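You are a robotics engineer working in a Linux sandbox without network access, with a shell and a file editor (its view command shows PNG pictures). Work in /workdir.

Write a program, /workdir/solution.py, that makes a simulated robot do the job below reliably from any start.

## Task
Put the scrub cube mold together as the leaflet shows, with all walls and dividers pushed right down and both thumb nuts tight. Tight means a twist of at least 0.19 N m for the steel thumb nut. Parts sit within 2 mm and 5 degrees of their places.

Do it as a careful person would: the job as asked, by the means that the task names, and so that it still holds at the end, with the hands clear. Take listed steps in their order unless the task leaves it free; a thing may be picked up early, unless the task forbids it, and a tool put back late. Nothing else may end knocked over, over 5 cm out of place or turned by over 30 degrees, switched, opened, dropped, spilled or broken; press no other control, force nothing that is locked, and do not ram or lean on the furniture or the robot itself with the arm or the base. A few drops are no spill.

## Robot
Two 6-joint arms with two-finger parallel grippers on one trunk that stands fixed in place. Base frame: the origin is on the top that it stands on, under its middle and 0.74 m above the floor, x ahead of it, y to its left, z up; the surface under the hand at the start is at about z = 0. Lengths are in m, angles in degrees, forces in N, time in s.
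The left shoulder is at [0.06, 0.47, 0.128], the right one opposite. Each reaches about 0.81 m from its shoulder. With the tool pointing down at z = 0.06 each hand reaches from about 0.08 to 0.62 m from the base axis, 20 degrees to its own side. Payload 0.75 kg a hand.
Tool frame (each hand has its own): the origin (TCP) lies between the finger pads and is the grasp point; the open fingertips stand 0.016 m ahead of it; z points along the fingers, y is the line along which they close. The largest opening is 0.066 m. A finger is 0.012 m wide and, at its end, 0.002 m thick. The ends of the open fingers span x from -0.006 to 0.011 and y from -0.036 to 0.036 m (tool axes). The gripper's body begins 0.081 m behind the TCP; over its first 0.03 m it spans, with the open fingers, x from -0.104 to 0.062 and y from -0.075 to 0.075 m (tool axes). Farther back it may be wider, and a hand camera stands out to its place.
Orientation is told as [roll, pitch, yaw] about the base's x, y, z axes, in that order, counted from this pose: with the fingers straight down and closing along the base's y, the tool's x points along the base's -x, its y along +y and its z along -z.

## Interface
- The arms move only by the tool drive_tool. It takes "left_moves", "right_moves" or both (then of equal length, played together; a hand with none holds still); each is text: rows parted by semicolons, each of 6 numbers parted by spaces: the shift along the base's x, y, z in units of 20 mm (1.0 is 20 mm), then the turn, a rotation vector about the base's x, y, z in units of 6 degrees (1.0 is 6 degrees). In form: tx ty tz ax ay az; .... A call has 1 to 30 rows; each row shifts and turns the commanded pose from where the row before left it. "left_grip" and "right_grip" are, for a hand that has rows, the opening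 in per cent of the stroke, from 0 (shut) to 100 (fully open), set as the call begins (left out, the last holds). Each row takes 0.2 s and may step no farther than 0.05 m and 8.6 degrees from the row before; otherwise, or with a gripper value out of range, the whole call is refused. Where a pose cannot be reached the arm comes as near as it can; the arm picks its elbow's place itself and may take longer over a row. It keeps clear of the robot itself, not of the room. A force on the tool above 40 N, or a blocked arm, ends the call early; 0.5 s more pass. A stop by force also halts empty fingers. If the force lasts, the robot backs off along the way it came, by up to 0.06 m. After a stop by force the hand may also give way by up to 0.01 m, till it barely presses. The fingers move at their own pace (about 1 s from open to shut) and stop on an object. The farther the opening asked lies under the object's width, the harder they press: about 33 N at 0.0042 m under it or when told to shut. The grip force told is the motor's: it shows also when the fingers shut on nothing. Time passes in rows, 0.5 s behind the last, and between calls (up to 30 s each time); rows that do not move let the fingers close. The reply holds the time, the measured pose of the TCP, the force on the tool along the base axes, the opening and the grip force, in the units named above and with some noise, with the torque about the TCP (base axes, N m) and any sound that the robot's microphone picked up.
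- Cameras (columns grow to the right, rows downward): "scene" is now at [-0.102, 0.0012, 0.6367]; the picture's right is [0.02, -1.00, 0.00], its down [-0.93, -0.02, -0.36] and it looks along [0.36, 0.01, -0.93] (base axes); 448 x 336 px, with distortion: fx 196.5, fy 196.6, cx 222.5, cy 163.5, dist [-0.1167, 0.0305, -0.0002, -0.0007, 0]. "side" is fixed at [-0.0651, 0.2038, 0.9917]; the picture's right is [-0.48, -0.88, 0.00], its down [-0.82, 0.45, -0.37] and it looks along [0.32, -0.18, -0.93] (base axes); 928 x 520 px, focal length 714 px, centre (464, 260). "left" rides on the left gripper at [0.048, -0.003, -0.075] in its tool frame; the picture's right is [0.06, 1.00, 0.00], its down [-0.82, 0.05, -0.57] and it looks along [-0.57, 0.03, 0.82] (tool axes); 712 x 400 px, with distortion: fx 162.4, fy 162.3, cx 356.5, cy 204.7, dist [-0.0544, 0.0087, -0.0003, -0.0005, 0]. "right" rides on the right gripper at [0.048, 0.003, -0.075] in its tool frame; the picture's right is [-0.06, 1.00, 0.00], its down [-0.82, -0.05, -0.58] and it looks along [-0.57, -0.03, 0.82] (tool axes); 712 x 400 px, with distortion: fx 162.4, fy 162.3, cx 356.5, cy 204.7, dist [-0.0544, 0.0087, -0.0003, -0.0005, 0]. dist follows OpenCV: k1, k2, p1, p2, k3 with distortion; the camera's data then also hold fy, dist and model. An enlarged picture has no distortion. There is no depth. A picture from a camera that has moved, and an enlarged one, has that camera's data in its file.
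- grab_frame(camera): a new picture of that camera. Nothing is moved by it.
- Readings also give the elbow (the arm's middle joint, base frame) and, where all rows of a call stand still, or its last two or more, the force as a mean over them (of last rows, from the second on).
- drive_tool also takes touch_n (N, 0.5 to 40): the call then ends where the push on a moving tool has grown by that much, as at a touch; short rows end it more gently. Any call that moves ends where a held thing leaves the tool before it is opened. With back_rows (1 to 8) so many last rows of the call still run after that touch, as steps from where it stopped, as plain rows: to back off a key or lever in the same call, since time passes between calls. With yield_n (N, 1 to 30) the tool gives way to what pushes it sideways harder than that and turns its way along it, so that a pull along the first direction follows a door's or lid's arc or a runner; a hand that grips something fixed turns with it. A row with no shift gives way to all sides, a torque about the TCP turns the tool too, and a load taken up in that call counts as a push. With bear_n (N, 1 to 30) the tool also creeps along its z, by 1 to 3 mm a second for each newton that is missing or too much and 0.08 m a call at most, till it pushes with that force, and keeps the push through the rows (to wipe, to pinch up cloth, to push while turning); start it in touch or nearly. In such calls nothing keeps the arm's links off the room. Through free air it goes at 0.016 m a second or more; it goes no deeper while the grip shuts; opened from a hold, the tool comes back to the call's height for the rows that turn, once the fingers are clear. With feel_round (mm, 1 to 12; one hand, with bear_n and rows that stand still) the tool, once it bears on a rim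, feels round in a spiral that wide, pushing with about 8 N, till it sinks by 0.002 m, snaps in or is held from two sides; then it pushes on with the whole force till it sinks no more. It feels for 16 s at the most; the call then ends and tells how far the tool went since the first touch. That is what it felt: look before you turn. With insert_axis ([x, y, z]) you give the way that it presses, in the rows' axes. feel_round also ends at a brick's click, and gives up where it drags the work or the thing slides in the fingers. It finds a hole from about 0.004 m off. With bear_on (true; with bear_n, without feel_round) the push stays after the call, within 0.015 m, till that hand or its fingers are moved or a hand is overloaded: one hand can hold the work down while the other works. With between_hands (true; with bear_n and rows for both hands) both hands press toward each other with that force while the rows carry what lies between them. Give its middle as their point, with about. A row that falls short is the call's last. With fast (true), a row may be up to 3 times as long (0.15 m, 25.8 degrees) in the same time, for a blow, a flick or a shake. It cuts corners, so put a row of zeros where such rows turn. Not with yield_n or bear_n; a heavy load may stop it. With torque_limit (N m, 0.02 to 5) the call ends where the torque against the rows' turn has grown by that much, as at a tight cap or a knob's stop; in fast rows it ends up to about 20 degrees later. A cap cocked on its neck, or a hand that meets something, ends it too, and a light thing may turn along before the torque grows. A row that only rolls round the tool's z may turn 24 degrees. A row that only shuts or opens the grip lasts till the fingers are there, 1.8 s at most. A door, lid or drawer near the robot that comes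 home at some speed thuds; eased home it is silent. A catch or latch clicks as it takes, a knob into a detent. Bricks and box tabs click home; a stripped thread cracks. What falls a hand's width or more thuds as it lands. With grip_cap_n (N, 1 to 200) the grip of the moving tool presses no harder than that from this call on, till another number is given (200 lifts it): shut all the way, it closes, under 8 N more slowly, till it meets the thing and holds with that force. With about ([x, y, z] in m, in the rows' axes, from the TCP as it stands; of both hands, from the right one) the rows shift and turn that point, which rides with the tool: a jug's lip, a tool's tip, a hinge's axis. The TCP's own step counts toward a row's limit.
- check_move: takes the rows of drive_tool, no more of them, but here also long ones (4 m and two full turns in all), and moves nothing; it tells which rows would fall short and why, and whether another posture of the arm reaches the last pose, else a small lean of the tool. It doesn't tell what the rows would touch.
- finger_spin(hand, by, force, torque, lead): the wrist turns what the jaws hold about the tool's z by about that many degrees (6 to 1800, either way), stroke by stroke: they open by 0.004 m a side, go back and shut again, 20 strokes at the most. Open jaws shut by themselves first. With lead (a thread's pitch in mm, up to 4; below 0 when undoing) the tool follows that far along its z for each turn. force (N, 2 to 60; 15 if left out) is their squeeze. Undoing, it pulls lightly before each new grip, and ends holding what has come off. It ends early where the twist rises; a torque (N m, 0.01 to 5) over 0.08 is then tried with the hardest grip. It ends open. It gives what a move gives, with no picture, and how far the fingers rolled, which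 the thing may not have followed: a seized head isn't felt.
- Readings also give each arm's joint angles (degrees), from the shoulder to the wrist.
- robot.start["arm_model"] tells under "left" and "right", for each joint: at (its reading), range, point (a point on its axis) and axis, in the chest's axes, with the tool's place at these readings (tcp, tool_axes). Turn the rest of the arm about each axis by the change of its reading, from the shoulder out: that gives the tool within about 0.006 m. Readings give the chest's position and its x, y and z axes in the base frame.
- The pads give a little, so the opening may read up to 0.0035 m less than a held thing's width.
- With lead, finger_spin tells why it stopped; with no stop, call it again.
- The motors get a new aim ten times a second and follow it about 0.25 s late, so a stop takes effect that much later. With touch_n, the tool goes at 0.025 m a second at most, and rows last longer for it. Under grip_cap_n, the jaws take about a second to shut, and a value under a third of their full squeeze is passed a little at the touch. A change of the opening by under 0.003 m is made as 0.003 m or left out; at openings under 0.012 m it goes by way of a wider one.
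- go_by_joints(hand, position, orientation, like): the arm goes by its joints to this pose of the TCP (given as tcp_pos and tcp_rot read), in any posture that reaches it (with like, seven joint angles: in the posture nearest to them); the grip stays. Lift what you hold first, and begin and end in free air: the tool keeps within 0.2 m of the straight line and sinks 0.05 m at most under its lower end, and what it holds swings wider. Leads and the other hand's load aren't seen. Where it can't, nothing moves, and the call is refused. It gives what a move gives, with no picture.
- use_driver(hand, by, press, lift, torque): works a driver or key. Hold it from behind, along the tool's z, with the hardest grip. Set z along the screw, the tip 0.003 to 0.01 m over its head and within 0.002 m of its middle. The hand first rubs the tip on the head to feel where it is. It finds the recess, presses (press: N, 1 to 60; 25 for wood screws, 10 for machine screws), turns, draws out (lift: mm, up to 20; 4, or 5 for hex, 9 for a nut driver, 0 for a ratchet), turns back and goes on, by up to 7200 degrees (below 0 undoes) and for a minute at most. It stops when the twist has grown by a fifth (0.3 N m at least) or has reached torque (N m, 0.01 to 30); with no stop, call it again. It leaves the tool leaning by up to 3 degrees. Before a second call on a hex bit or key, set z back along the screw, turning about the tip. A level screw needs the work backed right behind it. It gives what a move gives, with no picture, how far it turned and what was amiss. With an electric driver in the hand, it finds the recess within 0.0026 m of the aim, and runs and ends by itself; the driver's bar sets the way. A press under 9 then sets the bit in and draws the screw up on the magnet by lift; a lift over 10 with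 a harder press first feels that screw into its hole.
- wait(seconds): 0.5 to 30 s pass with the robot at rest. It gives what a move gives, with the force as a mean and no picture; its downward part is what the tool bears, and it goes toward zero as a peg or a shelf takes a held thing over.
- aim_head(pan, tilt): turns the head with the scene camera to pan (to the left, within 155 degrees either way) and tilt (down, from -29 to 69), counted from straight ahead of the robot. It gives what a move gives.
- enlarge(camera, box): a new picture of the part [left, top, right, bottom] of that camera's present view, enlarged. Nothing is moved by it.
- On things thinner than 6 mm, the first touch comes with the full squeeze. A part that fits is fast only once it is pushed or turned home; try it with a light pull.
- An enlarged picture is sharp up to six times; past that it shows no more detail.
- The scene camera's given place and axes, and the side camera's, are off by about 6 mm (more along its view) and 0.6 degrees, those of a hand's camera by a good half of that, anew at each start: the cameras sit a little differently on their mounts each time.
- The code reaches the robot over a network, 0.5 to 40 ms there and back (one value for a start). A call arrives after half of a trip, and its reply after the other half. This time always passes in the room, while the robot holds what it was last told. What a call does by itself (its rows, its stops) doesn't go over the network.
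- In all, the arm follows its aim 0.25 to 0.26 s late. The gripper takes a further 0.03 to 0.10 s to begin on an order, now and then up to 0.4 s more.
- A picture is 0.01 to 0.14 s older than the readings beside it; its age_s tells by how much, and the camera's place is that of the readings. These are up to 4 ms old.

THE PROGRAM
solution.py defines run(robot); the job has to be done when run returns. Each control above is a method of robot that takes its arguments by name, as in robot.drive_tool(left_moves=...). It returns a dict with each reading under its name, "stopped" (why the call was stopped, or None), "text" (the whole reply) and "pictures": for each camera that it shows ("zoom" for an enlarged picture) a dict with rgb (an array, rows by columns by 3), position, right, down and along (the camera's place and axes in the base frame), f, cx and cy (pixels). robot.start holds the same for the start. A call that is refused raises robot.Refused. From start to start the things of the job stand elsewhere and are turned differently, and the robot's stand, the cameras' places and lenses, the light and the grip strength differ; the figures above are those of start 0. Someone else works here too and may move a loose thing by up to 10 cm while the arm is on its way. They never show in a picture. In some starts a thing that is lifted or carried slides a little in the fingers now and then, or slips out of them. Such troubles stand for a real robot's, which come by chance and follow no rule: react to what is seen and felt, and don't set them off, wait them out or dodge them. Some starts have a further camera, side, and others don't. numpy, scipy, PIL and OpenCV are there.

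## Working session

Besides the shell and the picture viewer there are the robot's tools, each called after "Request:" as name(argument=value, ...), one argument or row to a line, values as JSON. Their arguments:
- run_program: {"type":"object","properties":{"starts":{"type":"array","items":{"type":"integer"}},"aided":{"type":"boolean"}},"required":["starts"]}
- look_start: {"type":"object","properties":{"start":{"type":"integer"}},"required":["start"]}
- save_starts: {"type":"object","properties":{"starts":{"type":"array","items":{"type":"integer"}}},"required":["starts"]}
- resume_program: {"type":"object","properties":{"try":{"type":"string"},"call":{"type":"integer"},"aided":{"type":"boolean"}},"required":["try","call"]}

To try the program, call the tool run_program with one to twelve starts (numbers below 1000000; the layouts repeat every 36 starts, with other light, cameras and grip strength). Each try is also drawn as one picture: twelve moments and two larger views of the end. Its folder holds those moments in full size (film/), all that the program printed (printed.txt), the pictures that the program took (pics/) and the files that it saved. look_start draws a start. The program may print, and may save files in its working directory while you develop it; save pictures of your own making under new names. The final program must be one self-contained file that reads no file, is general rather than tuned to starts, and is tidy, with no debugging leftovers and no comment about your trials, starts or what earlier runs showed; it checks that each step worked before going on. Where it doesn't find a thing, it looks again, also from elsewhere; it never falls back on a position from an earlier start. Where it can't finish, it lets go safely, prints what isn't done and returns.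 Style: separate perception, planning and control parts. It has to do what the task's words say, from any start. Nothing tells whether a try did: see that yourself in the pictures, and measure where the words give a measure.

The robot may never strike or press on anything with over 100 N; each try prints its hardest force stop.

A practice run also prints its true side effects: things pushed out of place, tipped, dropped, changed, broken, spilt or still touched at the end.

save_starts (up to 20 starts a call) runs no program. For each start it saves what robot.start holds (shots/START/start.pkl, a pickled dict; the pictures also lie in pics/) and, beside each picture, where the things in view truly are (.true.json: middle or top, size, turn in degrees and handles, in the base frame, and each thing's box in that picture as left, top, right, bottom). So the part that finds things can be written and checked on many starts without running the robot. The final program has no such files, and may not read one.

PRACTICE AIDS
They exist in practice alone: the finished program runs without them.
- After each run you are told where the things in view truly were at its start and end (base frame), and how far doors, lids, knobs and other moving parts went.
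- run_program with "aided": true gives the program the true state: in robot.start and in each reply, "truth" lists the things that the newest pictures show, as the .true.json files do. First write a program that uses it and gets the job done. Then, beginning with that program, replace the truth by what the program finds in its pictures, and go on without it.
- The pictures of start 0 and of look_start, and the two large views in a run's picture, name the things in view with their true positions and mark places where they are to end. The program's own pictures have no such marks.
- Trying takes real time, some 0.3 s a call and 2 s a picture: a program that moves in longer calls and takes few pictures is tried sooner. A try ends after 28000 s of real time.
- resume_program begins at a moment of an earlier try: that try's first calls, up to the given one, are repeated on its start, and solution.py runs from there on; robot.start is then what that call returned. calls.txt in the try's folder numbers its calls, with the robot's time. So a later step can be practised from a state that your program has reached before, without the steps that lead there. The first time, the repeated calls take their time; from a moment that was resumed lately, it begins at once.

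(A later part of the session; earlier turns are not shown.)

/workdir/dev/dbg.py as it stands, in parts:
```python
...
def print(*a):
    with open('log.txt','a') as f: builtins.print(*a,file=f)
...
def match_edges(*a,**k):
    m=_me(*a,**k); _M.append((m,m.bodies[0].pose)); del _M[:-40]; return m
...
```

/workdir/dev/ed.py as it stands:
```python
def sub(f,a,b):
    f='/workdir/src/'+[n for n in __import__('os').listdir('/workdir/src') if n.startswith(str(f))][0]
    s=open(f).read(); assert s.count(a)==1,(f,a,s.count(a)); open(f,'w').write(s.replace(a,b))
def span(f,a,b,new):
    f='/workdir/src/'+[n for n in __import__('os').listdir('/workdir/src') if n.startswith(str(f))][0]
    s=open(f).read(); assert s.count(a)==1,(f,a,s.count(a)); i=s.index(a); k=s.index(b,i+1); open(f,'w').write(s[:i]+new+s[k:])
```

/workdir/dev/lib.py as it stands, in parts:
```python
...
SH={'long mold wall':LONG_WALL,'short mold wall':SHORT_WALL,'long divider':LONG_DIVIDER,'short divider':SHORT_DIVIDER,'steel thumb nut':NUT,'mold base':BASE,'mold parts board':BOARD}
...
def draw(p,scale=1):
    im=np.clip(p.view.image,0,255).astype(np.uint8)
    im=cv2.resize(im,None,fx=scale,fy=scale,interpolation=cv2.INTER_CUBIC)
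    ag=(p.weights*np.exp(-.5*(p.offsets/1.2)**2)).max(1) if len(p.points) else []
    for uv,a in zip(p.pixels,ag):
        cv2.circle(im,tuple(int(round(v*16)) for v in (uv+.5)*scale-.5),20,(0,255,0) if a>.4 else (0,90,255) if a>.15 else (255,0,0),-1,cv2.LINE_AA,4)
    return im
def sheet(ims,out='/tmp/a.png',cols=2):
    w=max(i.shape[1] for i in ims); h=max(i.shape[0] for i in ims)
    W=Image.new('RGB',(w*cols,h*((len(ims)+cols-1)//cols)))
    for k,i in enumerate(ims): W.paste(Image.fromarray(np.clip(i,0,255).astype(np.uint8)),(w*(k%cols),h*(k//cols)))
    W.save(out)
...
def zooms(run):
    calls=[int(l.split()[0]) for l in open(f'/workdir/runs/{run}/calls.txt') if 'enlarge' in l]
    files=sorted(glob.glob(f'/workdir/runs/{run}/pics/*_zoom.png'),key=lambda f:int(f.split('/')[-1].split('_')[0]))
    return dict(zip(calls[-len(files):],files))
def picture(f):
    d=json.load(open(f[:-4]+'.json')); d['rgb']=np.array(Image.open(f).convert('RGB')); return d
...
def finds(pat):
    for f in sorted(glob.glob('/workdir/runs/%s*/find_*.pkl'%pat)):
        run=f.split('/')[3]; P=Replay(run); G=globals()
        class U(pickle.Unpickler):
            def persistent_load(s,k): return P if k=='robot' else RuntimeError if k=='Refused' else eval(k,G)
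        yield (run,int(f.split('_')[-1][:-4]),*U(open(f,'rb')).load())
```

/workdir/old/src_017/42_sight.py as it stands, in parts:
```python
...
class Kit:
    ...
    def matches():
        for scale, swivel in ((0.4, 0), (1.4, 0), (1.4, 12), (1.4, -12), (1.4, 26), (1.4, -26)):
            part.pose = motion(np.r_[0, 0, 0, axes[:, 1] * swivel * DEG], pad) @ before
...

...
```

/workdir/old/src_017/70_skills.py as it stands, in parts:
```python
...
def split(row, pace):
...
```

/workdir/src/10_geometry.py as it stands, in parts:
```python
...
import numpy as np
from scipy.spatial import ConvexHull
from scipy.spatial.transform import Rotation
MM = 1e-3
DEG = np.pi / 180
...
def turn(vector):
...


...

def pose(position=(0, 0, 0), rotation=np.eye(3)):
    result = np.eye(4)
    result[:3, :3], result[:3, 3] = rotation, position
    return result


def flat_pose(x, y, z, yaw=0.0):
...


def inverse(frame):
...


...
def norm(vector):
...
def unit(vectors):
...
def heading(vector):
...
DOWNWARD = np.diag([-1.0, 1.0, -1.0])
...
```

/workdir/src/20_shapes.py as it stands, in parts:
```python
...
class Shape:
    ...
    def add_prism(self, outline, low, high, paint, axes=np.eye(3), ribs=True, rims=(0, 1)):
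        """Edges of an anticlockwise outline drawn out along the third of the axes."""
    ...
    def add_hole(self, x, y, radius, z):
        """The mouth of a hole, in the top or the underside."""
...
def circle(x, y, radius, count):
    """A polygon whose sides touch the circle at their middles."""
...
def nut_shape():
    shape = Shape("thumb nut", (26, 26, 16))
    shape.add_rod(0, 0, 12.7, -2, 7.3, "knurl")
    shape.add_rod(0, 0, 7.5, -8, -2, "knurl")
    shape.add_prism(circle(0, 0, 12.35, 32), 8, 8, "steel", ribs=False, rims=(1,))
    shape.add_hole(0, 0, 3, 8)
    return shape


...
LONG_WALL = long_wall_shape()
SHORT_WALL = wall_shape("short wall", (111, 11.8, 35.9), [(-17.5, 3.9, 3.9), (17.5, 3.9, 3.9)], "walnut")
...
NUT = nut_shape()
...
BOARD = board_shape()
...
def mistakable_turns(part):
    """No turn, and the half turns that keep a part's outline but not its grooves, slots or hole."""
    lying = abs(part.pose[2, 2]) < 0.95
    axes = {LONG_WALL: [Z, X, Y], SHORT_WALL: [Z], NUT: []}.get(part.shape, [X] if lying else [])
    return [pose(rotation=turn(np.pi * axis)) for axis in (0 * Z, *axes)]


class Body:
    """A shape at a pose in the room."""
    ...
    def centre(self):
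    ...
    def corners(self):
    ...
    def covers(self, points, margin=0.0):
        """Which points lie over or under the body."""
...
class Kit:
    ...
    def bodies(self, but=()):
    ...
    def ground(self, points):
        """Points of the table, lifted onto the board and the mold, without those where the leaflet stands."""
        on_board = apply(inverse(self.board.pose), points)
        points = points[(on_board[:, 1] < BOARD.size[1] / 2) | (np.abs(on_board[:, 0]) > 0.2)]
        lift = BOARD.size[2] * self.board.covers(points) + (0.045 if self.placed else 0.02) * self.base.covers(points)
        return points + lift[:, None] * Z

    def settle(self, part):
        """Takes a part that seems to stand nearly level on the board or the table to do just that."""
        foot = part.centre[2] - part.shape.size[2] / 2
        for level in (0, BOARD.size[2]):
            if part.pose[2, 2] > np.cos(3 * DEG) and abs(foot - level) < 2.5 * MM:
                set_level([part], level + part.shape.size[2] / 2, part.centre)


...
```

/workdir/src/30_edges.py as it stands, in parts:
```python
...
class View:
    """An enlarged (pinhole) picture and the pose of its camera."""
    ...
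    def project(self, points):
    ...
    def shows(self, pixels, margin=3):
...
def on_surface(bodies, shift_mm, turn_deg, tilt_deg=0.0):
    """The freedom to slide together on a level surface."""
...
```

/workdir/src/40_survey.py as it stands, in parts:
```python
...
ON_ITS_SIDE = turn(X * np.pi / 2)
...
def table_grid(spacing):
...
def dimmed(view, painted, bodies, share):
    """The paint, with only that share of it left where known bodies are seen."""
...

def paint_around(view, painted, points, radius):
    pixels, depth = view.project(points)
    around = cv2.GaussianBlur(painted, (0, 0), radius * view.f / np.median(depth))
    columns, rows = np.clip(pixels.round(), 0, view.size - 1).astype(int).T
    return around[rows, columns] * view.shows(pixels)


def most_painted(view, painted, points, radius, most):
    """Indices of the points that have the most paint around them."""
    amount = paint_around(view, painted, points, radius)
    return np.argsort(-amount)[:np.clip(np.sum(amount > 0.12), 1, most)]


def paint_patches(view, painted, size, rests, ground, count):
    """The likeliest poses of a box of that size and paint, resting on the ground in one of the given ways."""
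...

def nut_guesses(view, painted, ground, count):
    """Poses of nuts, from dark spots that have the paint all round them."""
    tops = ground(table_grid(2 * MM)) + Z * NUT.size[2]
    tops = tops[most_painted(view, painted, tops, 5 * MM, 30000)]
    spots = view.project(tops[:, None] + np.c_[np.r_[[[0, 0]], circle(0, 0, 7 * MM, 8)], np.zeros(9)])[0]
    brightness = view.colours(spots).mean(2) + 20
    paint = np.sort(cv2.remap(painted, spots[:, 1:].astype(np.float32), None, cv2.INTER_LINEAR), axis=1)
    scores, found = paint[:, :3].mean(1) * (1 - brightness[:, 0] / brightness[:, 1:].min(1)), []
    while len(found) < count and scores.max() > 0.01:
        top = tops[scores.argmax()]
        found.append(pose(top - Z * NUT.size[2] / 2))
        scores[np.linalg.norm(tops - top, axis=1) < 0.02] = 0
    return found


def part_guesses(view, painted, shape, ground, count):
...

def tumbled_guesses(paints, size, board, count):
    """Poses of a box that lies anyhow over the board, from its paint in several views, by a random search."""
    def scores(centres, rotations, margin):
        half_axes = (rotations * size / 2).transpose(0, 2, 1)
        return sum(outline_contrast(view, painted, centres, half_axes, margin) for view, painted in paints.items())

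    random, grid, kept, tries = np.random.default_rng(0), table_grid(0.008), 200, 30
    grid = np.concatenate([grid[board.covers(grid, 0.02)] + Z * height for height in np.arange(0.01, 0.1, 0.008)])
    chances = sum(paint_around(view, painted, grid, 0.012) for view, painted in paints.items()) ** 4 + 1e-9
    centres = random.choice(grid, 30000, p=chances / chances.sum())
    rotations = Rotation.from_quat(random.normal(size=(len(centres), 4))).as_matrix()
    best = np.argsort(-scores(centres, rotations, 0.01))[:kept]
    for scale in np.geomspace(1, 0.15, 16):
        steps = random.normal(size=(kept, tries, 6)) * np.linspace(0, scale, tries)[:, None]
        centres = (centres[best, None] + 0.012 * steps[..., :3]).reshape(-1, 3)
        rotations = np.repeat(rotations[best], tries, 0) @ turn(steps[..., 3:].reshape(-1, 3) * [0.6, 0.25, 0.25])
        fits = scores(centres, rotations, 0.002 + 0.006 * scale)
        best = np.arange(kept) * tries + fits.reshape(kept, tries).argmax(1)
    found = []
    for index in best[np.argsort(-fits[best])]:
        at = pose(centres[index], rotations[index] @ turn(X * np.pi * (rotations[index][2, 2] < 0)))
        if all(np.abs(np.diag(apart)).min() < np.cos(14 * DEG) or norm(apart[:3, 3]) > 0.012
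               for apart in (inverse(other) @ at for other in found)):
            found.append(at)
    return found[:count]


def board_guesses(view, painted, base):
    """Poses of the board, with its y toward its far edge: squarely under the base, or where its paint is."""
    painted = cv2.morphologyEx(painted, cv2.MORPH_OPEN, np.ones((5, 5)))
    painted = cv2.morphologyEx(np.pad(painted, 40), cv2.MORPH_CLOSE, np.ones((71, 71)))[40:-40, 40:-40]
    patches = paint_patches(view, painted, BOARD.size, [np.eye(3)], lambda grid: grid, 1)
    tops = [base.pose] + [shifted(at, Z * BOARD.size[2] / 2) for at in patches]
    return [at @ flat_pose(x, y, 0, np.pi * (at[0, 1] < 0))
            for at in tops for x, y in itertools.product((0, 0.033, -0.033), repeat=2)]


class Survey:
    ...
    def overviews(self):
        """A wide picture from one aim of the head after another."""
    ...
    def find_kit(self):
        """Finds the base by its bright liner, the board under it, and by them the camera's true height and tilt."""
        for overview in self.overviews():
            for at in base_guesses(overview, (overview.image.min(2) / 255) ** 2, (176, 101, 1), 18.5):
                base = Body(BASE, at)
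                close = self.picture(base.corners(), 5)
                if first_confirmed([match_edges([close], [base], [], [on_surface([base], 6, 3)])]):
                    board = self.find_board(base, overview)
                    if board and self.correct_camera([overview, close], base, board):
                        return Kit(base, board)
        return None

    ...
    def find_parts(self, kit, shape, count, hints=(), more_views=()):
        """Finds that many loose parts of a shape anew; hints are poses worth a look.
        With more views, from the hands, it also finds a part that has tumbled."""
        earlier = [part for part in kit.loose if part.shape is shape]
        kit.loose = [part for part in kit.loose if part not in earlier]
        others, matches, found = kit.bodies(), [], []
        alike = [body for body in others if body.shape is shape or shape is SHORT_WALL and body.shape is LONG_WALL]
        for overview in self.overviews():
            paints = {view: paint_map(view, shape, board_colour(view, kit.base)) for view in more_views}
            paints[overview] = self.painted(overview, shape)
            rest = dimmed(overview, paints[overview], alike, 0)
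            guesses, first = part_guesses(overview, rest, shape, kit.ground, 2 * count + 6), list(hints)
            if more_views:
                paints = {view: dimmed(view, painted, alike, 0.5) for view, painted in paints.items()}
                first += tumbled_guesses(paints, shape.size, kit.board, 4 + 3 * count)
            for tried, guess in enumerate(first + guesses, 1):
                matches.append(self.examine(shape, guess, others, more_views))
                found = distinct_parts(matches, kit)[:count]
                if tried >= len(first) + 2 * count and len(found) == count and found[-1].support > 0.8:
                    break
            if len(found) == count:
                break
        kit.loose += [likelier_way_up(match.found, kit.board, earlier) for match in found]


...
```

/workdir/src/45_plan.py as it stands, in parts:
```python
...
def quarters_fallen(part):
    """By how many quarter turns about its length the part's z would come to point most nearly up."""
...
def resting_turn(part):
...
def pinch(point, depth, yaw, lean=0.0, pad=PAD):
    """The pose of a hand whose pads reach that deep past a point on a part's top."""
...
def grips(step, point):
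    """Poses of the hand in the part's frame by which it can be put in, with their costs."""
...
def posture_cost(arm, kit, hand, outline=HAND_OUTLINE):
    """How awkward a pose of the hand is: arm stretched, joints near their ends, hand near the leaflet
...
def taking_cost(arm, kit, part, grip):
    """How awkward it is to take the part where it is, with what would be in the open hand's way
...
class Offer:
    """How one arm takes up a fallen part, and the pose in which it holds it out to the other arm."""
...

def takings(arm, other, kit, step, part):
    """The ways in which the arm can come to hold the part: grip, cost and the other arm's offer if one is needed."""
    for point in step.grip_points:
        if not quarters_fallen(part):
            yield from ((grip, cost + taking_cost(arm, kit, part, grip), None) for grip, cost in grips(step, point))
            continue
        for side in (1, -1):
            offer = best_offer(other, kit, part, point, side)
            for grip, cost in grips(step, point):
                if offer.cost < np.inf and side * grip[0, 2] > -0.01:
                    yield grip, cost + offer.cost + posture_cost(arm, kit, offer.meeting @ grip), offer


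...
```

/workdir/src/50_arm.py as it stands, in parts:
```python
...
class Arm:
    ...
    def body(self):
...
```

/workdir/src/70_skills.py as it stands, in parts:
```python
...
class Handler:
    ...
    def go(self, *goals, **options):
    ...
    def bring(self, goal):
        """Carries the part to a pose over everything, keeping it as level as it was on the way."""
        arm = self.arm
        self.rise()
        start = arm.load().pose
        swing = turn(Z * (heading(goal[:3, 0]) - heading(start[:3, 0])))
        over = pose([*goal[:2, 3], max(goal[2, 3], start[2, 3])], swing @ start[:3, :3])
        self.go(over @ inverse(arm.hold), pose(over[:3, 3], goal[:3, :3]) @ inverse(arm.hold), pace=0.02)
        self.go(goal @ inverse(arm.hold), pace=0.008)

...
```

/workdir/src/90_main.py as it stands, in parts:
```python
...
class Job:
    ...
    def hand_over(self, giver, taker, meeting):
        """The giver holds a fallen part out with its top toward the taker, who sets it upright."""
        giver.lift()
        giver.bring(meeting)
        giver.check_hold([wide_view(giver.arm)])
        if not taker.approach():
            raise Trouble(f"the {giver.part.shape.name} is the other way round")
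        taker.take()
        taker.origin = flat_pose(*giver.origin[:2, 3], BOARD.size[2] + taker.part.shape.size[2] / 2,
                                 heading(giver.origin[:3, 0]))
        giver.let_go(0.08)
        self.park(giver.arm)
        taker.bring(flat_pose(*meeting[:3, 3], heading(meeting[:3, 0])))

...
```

View /tmp/a.png

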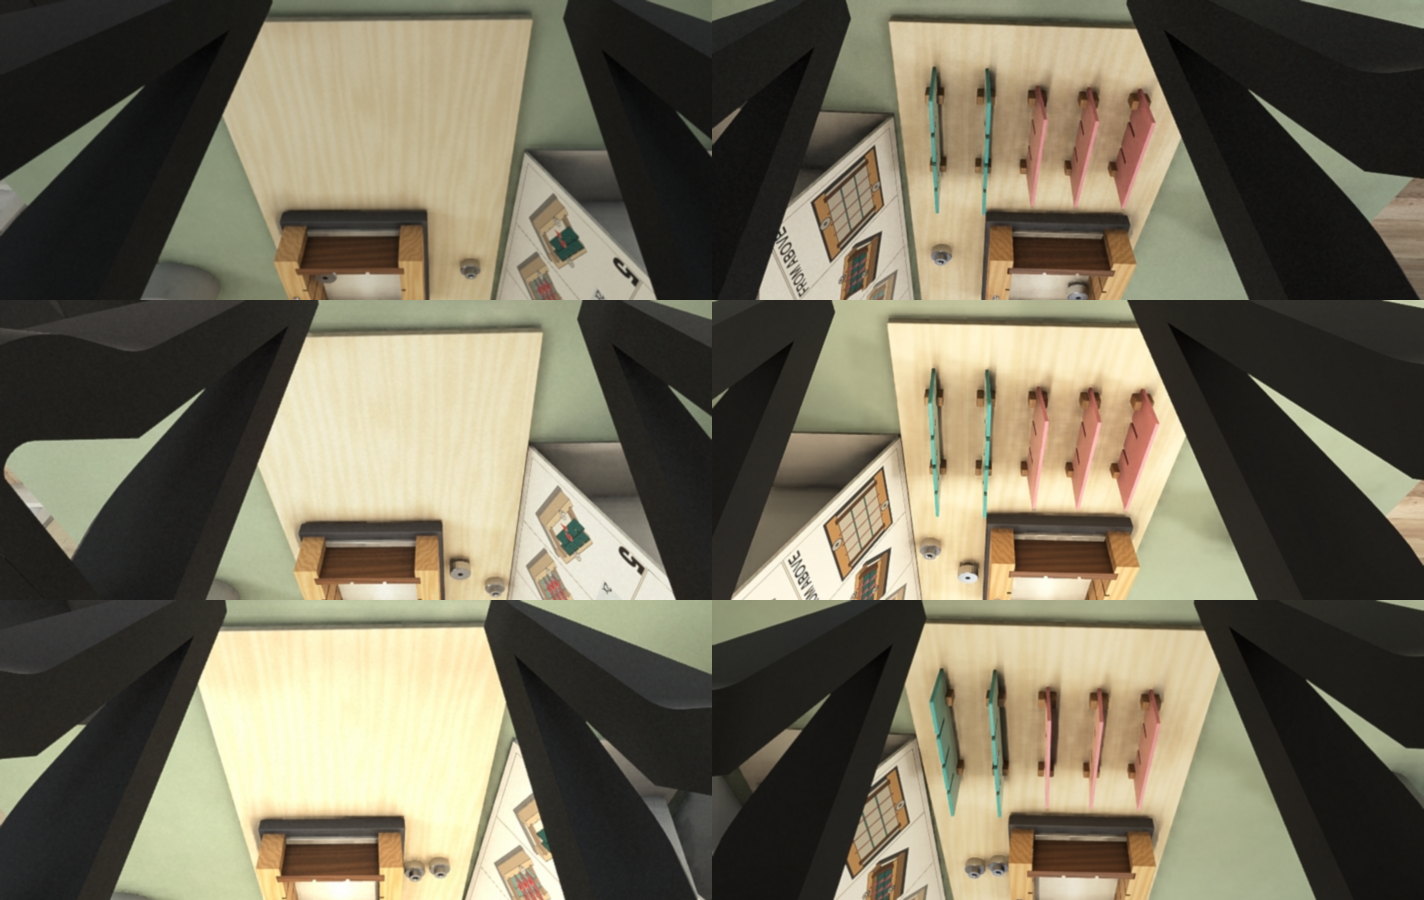

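```bash
cd /workdir; python3 - <<'EOF'
exec(open('dev/ed.py').read())
sub(10,"def pose(position",'''def turn_upright(direction):
    """The least rotation that makes the direction point up."""
    axis = np.cross(direction, Z)
    return turn(unit(axis) * np.arctan2(norm(axis), direction[2]))


def pose(position''')
sub(20,'''    shape.add_hole(0, 0, 3, 8)
''','''    for radius, z in ((12.35, -2), (7.2, -8)):
        shape.add_prism(circle(0, 0, radius, 24), z, z, "steel", ribs=False, rims=(0,))
        shape.edges[-24:, 2] = -Z
    for z in (-8, 8):
        shape.add_hole(0, 0, 3, z)
''')
sub(20,"NUT: []}","NUT: [X]}")
span(20,"        lift = BOARD.size[2] * self.board.covers(points)","    def settle(",'''        tops = {self.board: BOARD.size[2], self.base: BOARD.size[2] + 0.0195}
        tops.update({part: part.corners()[:, 2].max() for part in self.placed})
        return points + np.max([top * body.covers(points) for body, top in tops.items()], axis=0)[:, None] * Z

''')
span(40,"def nut_guesses(","def tumbled_guesses(",'''def nut_guesses(paints, ground, count):
    """Poses of nuts, from spots that the views show darker than all round them, best with the paint there."""
    tops, scores, found = ground(table_grid(2 * MM)) + Z * NUT.size[2], 0, []
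    for view, painted in paints.items():
        brightness = view.image.mean(2) + 20
        ring = [tops + [x, y, 0] for x, y in circle(0, 0, 5.5 * MM, 8)]
        darkness = 1 - values_at(view, brightness, tops) / np.min([values_at(view, brightness, r) for r in ring], 0)
        paint = np.sort([values_at(view, painted, r) for r in ring], axis=0)[:3].mean(0)
        scores = scores + np.clip(darkness, 0, 0.3) * (0.3 + paint)
    while len(found) < count and scores.max() > 0.01:
        top = tops[scores.argmax()]
        found.append(pose(top - Z * NUT.size[2] / 2))
        scores[np.linalg.norm(tops - top, axis=1) < 0.02] = 0
    return found


''')
sub(40,"def board_guesses(",'''def part_guesses(paints, overview, shape, kit, count):
    """Poses at which to look for so many parts, the likeliest first."""
    if shape is NUT:
        return nut_guesses(paints, kit.ground, 2 * count + 6)
    alike = [body for body in kit.bodies() if body.shape is shape or (shape, body.shape) == (SHORT_WALL, LONG_WALL)]
    unknown = dimmed(overview, paints[overview], alike, 0)
    level = paint_patches(overview, unknown, shape.size, [np.eye(3), ON_ITS_SIDE], kit.ground, 2 * count + 6)
    if len(paints) == 1:
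        return level
    paints = {view: dimmed(view, painted, alike, 0.5) for view, painted in paints.items()}
    return tumbled_guesses(paints, shape.size, kit.board, 4 + 3 * count) + level


def board_guesses(''')
span(40,"def paint_around(","def most_painted(",'''def values_at(view, image, points):
    """The values of a one-channel image where the view shows the points."""
    return map_coordinates(image, view.project(points)[0].T[::-1], order=1, mode="nearest")


def paint_around(view, painted, points, radius):
    pixels, depth = view.project(points)
    around = cv2.GaussianBlur(painted, (0, 0), radius * view.f / np.median(depth))
    return values_at(view, around, points) * view.shows(pixels)


''')
sub(10,"from scipy.spatial import","from scipy.ndimage import map_coordinates\nfrom scipy.spatial import")
span(40,"        alike = [body for body in others","        for overview in self.overviews():\n            paints","")
span(40,"            rest = dimmed(","                matches.append(self.examine",'''            guesses = [*hints, *part_guesses(paints, overview, shape, kit, count)]
            for tried, guess in enumerate(guesses, 1):
''')
sub(40,"tried >= len(first) + 2 * count","tried >= max(len(guesses) - 6, 2 * count)")
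sub(45,"def takings(",'''def upturned_nut_takings(arm, giver, kit, step, nut):
    """The giver points the nut at the other arm, which takes it with its fingers crosswise to the giver's."""
    top = step.grip_points[0]
    givings = [resting_turn(nut) @ pinch(top, 0.0105, yaw * DEG) for yaw in range(0, 360, 15)]
    cost, giving = min(((taking_cost(giver, kit, nut, grip), grip) for grip in givings), key=lambda entry: entry[0])
    held_out = pose((0.26, 0, 0.19), turn(-X * giver.sign * np.pi / 2) @ DOWNWARD)
    offer = Offer(giving, held_out @ inverse(giving), cost)
    return [(grip, cost + posture_cost(arm, kit, offer.meeting @ grip), offer)
            for grip, _ in grips(step, top) if abs(grip[:3, 1] @ giving[:3, 1]) < 0.1]


def takings(''')
sub(45,'''    for point in step.grip_points:
        if not quarters''','''    if part.shape is NUT and quarters_fallen(part):
        yield from upturned_nut_takings(arm, other, kit, step, part)
        return
    for point in step.grip_points:
        if not quarters''')
span(70,"        swing = turn(Z * (heading","        self.go(over @",'''        level = turn_upright(goal[:3, :3] @ start[2, :3]) @ goal[:3, :3]
        over = pose([*goal[:2, 3], max(goal[2, 3], start[2, 3])], level)
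''')
sub(90,"taker.bring(flat_pose(*meeting[:3, 3], heading(meeting[:3, 0])))","taker.bring(pose(meeting[:3, 3], turn_upright(meeting[:3, 2]) @ meeting[:3, :3]))")
EOF
cat > dev/t_find.py <<'EOF'
exec(open('/workdir/dev/lib.py').read())
def offline(s,run,n,ov):
    """head pictures come from the recorded zooms that cover the points best"""
    z=zooms(run); V=[]
    calls={int(l.split()[0]):l.split()[3] for l in open(f'/workdir/runs/{run}/calls.txt')}
    c=n
    while calls.get(c)=='enlarge': c-=1
    c+=1
    while calls.get(c)=='enlarge':
        v=View(picture(z[c])); c+=1
        if v.size[0]<500: v.pose=v.pose@s.correction; V.append(v)
    s.overviews=lambda:iter([ov])
    s.picture=lambda pts,most=6:max([v for v in V if v.shows(v.project(pts)[0],0).all()]+[ov],key=lambda v:v.f)
if __name__=='__main__':
  for run,n,s,kit,shape,count,hints,views,ov,T in finds(sys.argv[1]):
    if len(sys.argv)>2 and str(n) not in sys.argv[2:]: continue
    offline(s,run,n,ov); EX=[]; ex=s.examine
    s.examine=lambda *a:(EX.append(ex(*a)),EX[-1])[1]
    t=time.time(); s.find_parts(kit,shape,count,hints,views)
    print(run[4:],n,'%.0fs'%(time.time()-t),[(t['centre'],t['tilt']) for t in T if SH.get(t['name']) is shape],' '.join('%.2f'%m.support for m in EX))
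    for m in EX:
        if m.found in kit.loose: print('     %.2f'%m.support,(m.found.centre/MM).round(),'tilt %.0f'%np.degrees(np.arccos(m.found.pose[2,2])))
EOF
python3 dev/t_find.py 034
```

```text
start50 302 6s [([0.389, 0.06, 0.017], 180), ([0.219, 0.097, 0.037], 0)] 0.41 0.31 0.27 0.46 0.47 0.37 0.52 0.39 0.92 0.92 0.41 0.41
     0.92 [392.  60.  11.] tilt 3
     0.92 [223.  98.  37.] tilt 0
start51 305 6s [([0.414, 0.006, 0.017], 0), ([0.426, 0.196, 0.017], 0)] 0.35 0.02 0.23 0.16 0.20 0.27 0.29 0.18 0.97 0.94 0.43 0.27
     0.97 [417. 205.  17.] tilt 0
     0.94 [405.  15.  17.] tilt 0
start55 302 6s [([0.375, -0.049, 0.017], 0), ([0.368, 0.085, 0.017], 180)] 0.37 0.39 0.20 0.22 0.25 0.51 0.21 0.31 0.90 0.97 0.42 0.43
     0.90 [368.  82.  11.] tilt 2
     0.97 [375. -52.  17.] tilt 0
start56 320 6s [([0.402, 0.041, 0.017], 180), ([0.357, 0.088, 0.017], 0)] 0.28 0.39 0.20 0.23 0.20 0.30 0.23 0.31 0.92 1.00 0.47 0.27
     0.92 [398.  53.  12.] tilt 4
     1.00 [353. 100.  17.] tilt 0
start57 302 6s [([0.375, 0.042, 0.017], 0), ([0.328, 0.104, 0.073], 0)] 0.39 0.27 0.21 0.23 0.22 0.50 0.39 0.30 0.99 0.99 0.38 0.54
     0.99 [331. 113.  73.] tilt 0
     0.99 [379.  52.  17.] tilt 0
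start60 301 6s [([0.433, 0.13, 0.017], 180), ([0.403, 0.123, 0.017], 180)] 0.26 0.24 0.26 0.18 0.26 0.25 0.30 0.24 0.92 0.88 0.28 0.25
     0.92 [436. 138.  11.] tilt 3
     0.88 [406. 132.  11.] tilt 1
```

```bash
cd /workdir; cat > /tmp/t6.py <<'EOF'
__name__='x'
exec(open('/workdir/dev/t_find.py').read())
ims=[]
for run,n,s,kit,shape,count,hints,views,ov,T in finds('034'):
    offline(s,run,n,ov); s.find_parts(kit,shape,count,(),views)
    for p in [p for p in kit.loose if p.shape is NUT]:
        g=pose(p.centre+Z*max(.017-p.centre[2],0)); v=s.picture(p.corners()); out=[]
        t=min((t for t in T if SH.get(t['name']) is NUT),key=lambda t:norm(t['centre']-p.centre))
        for V in ([v,*views],[v]):
          for flip in mistakable_turns(p):
            b=Body(NUT,g@flip); m=match_edges(V,[b],kit.bodies(but=[p]),[on_surface([b],3,0)]); out.append('%.2f/%d/%.0f'%(m.support,m.count,m.score))
            if t['tilt'] and len(V)>1 and len(ims)<24:
                for q in m.probes:
                    c=(q.view.project(m.found.centre)[0]*4).astype(int)+130; ims.append(np.pad(draw(q,4),((130,130),(130,130),(0,0)))[c[1]-110:c[1]+110,c[0]-110:c[0]+110])
        print(run,t['tilt'],out)
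sheet(ims,cols=6)
EOF
python3 /tmp/t6.py
```

```text
034_start50 0 ['0.92/92/42', '0.60/128/19', '0.96/29/15', '0.35/49/4']
034_start50 180 ['0.65/128/26', '0.85/200/70', '0.84/48/18', '0.87/77/27']
034_start51 0 ['0.97/114/53', '0.48/178/18', '0.96/38/20', '0.60/56/11']
034_start51 0 ['0.94/126/55', '0.53/205/27', '0.95/50/23', '0.63/80/15']
034_start55 0 ['0.96/113/55', '0.59/176/29', '0.98/47/27', '0.65/75/15']
034_start55 180 ['0.55/102/16', '0.80/167/53', '0.81/23/10', '0.93/46/18']
034_start56 0 ['1.00/90/52', '0.65/123/22', '1.00/12/7', '0.65/22/4']
034_start56 180 ['0.62/128/23', '0.83/200/67', '0.81/48/12', '0.82/78/25']
034_start57 0 ['0.99/120/61', '0.52/185/22', '1.00/44/22', '0.66/66/13']
034_start57 0 ['0.99/123/67', '0.57/168/25', '0.99/47/24', '0.64/65/13']
034_start60 180 ['0.59/123/21', '0.82/183/64', '0.83/41/13', '0.91/59/24']
034_start60 180 ['0.66/64/13', '0.75/118/35', '0.00/0/0', '0.00/0/0']
```

View /tmp/a.png

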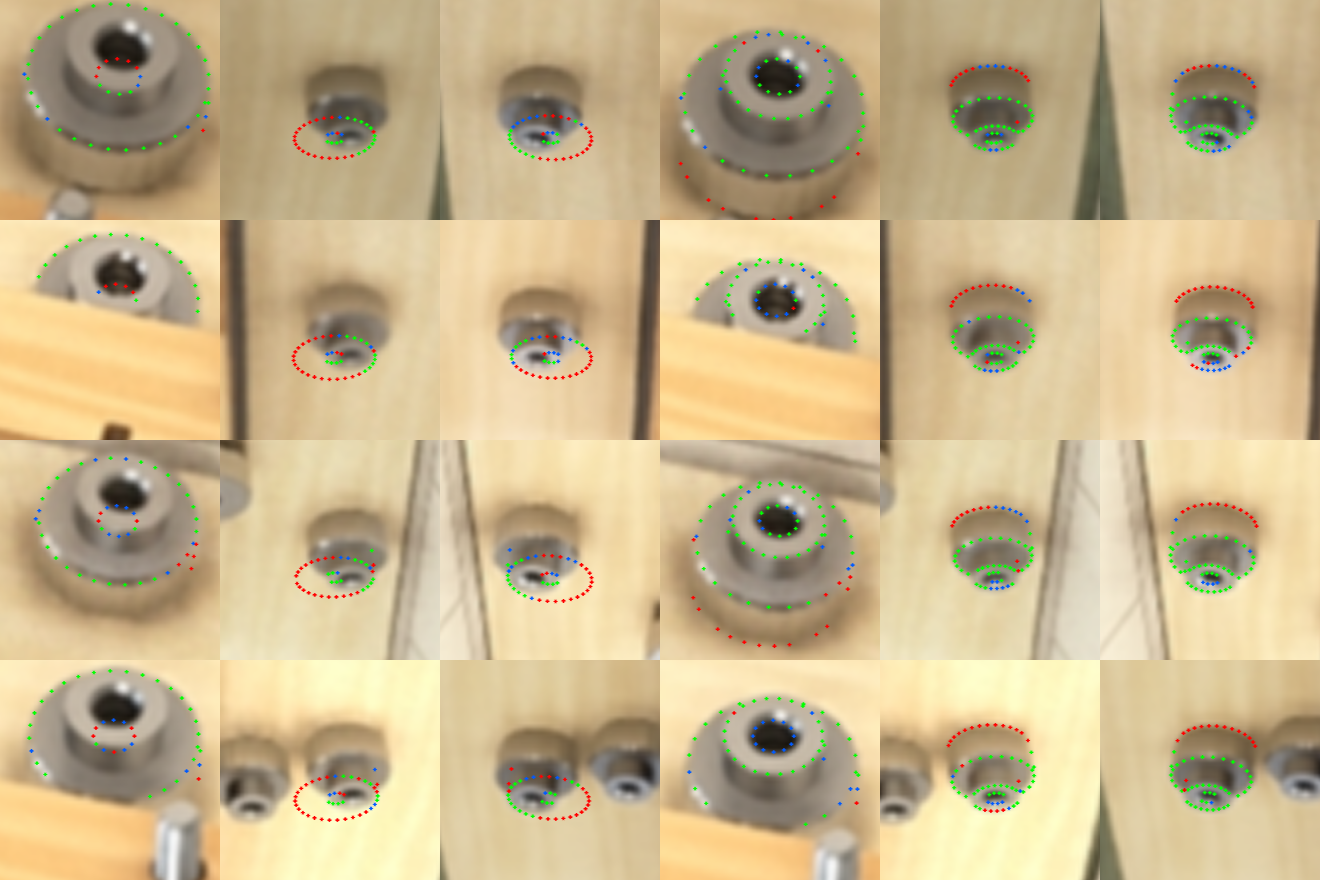

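```bash
cd /workdir; ls; wc -l src/*.py; cat dev/mk.sh; ls dev old
```

```text
__pycache__
dev
old
pics
runs
shots
solution.py
src
start0
  108 src/10_geometry.py
  244 src/20_shapes.py
   43 src/25_paint.py
  280 src/30_edges.py
  278 src/40_survey.py
  122 src/42_sight.py
  241 src/45_plan.py
  258 src/50_arm.py
  302 src/70_skills.py
  163 src/90_main.py
 2039 total
#!/bin/bash
# usage: mk.sh [dev files...]  -> solution.py
cd /workdir; cat src/[1-9]*.py > solution.py
for f in "$@"; do echo >> solution.py; cat dev/$f >> solution.py; done
python3 -m py_compile solution.py && wc -l solution.py
dev:
ar.sh
ba.py
base0.py
c7.py
dbg.py
drop.py
dsum.py
e1.py
e10.py
e11.py
e12.py
e13.py
e14.py
e15.py
e16.py
e17.py
e18.py
e19.py
e2.py
e20.py
e21.py
e22.py
e3.py
e30.py
e31.py
e4.py
e5.py
e6.py
e7.py
e8.py
e9.py
ed.py
f1.py
f2.py
f3.py
f4.py
fing.py
kin.py
kin0.py
lg.sh
lib.py
m1.py
mk.sh
mont.py
p1.py
p2.py
p3.py
plot.py
s1.py
s2.py
s3.py
s4.py
sh.py
sum.py
sv.py
t1.py
t2.py
t3.py
t4.py
t5.py
t6.py
t7.py
t8.py
t9.py
t_find.py
t_insp.py
v1.py

old:
c10
c11
solution_032.py
src_017
src_021
src_022b
src_024
```

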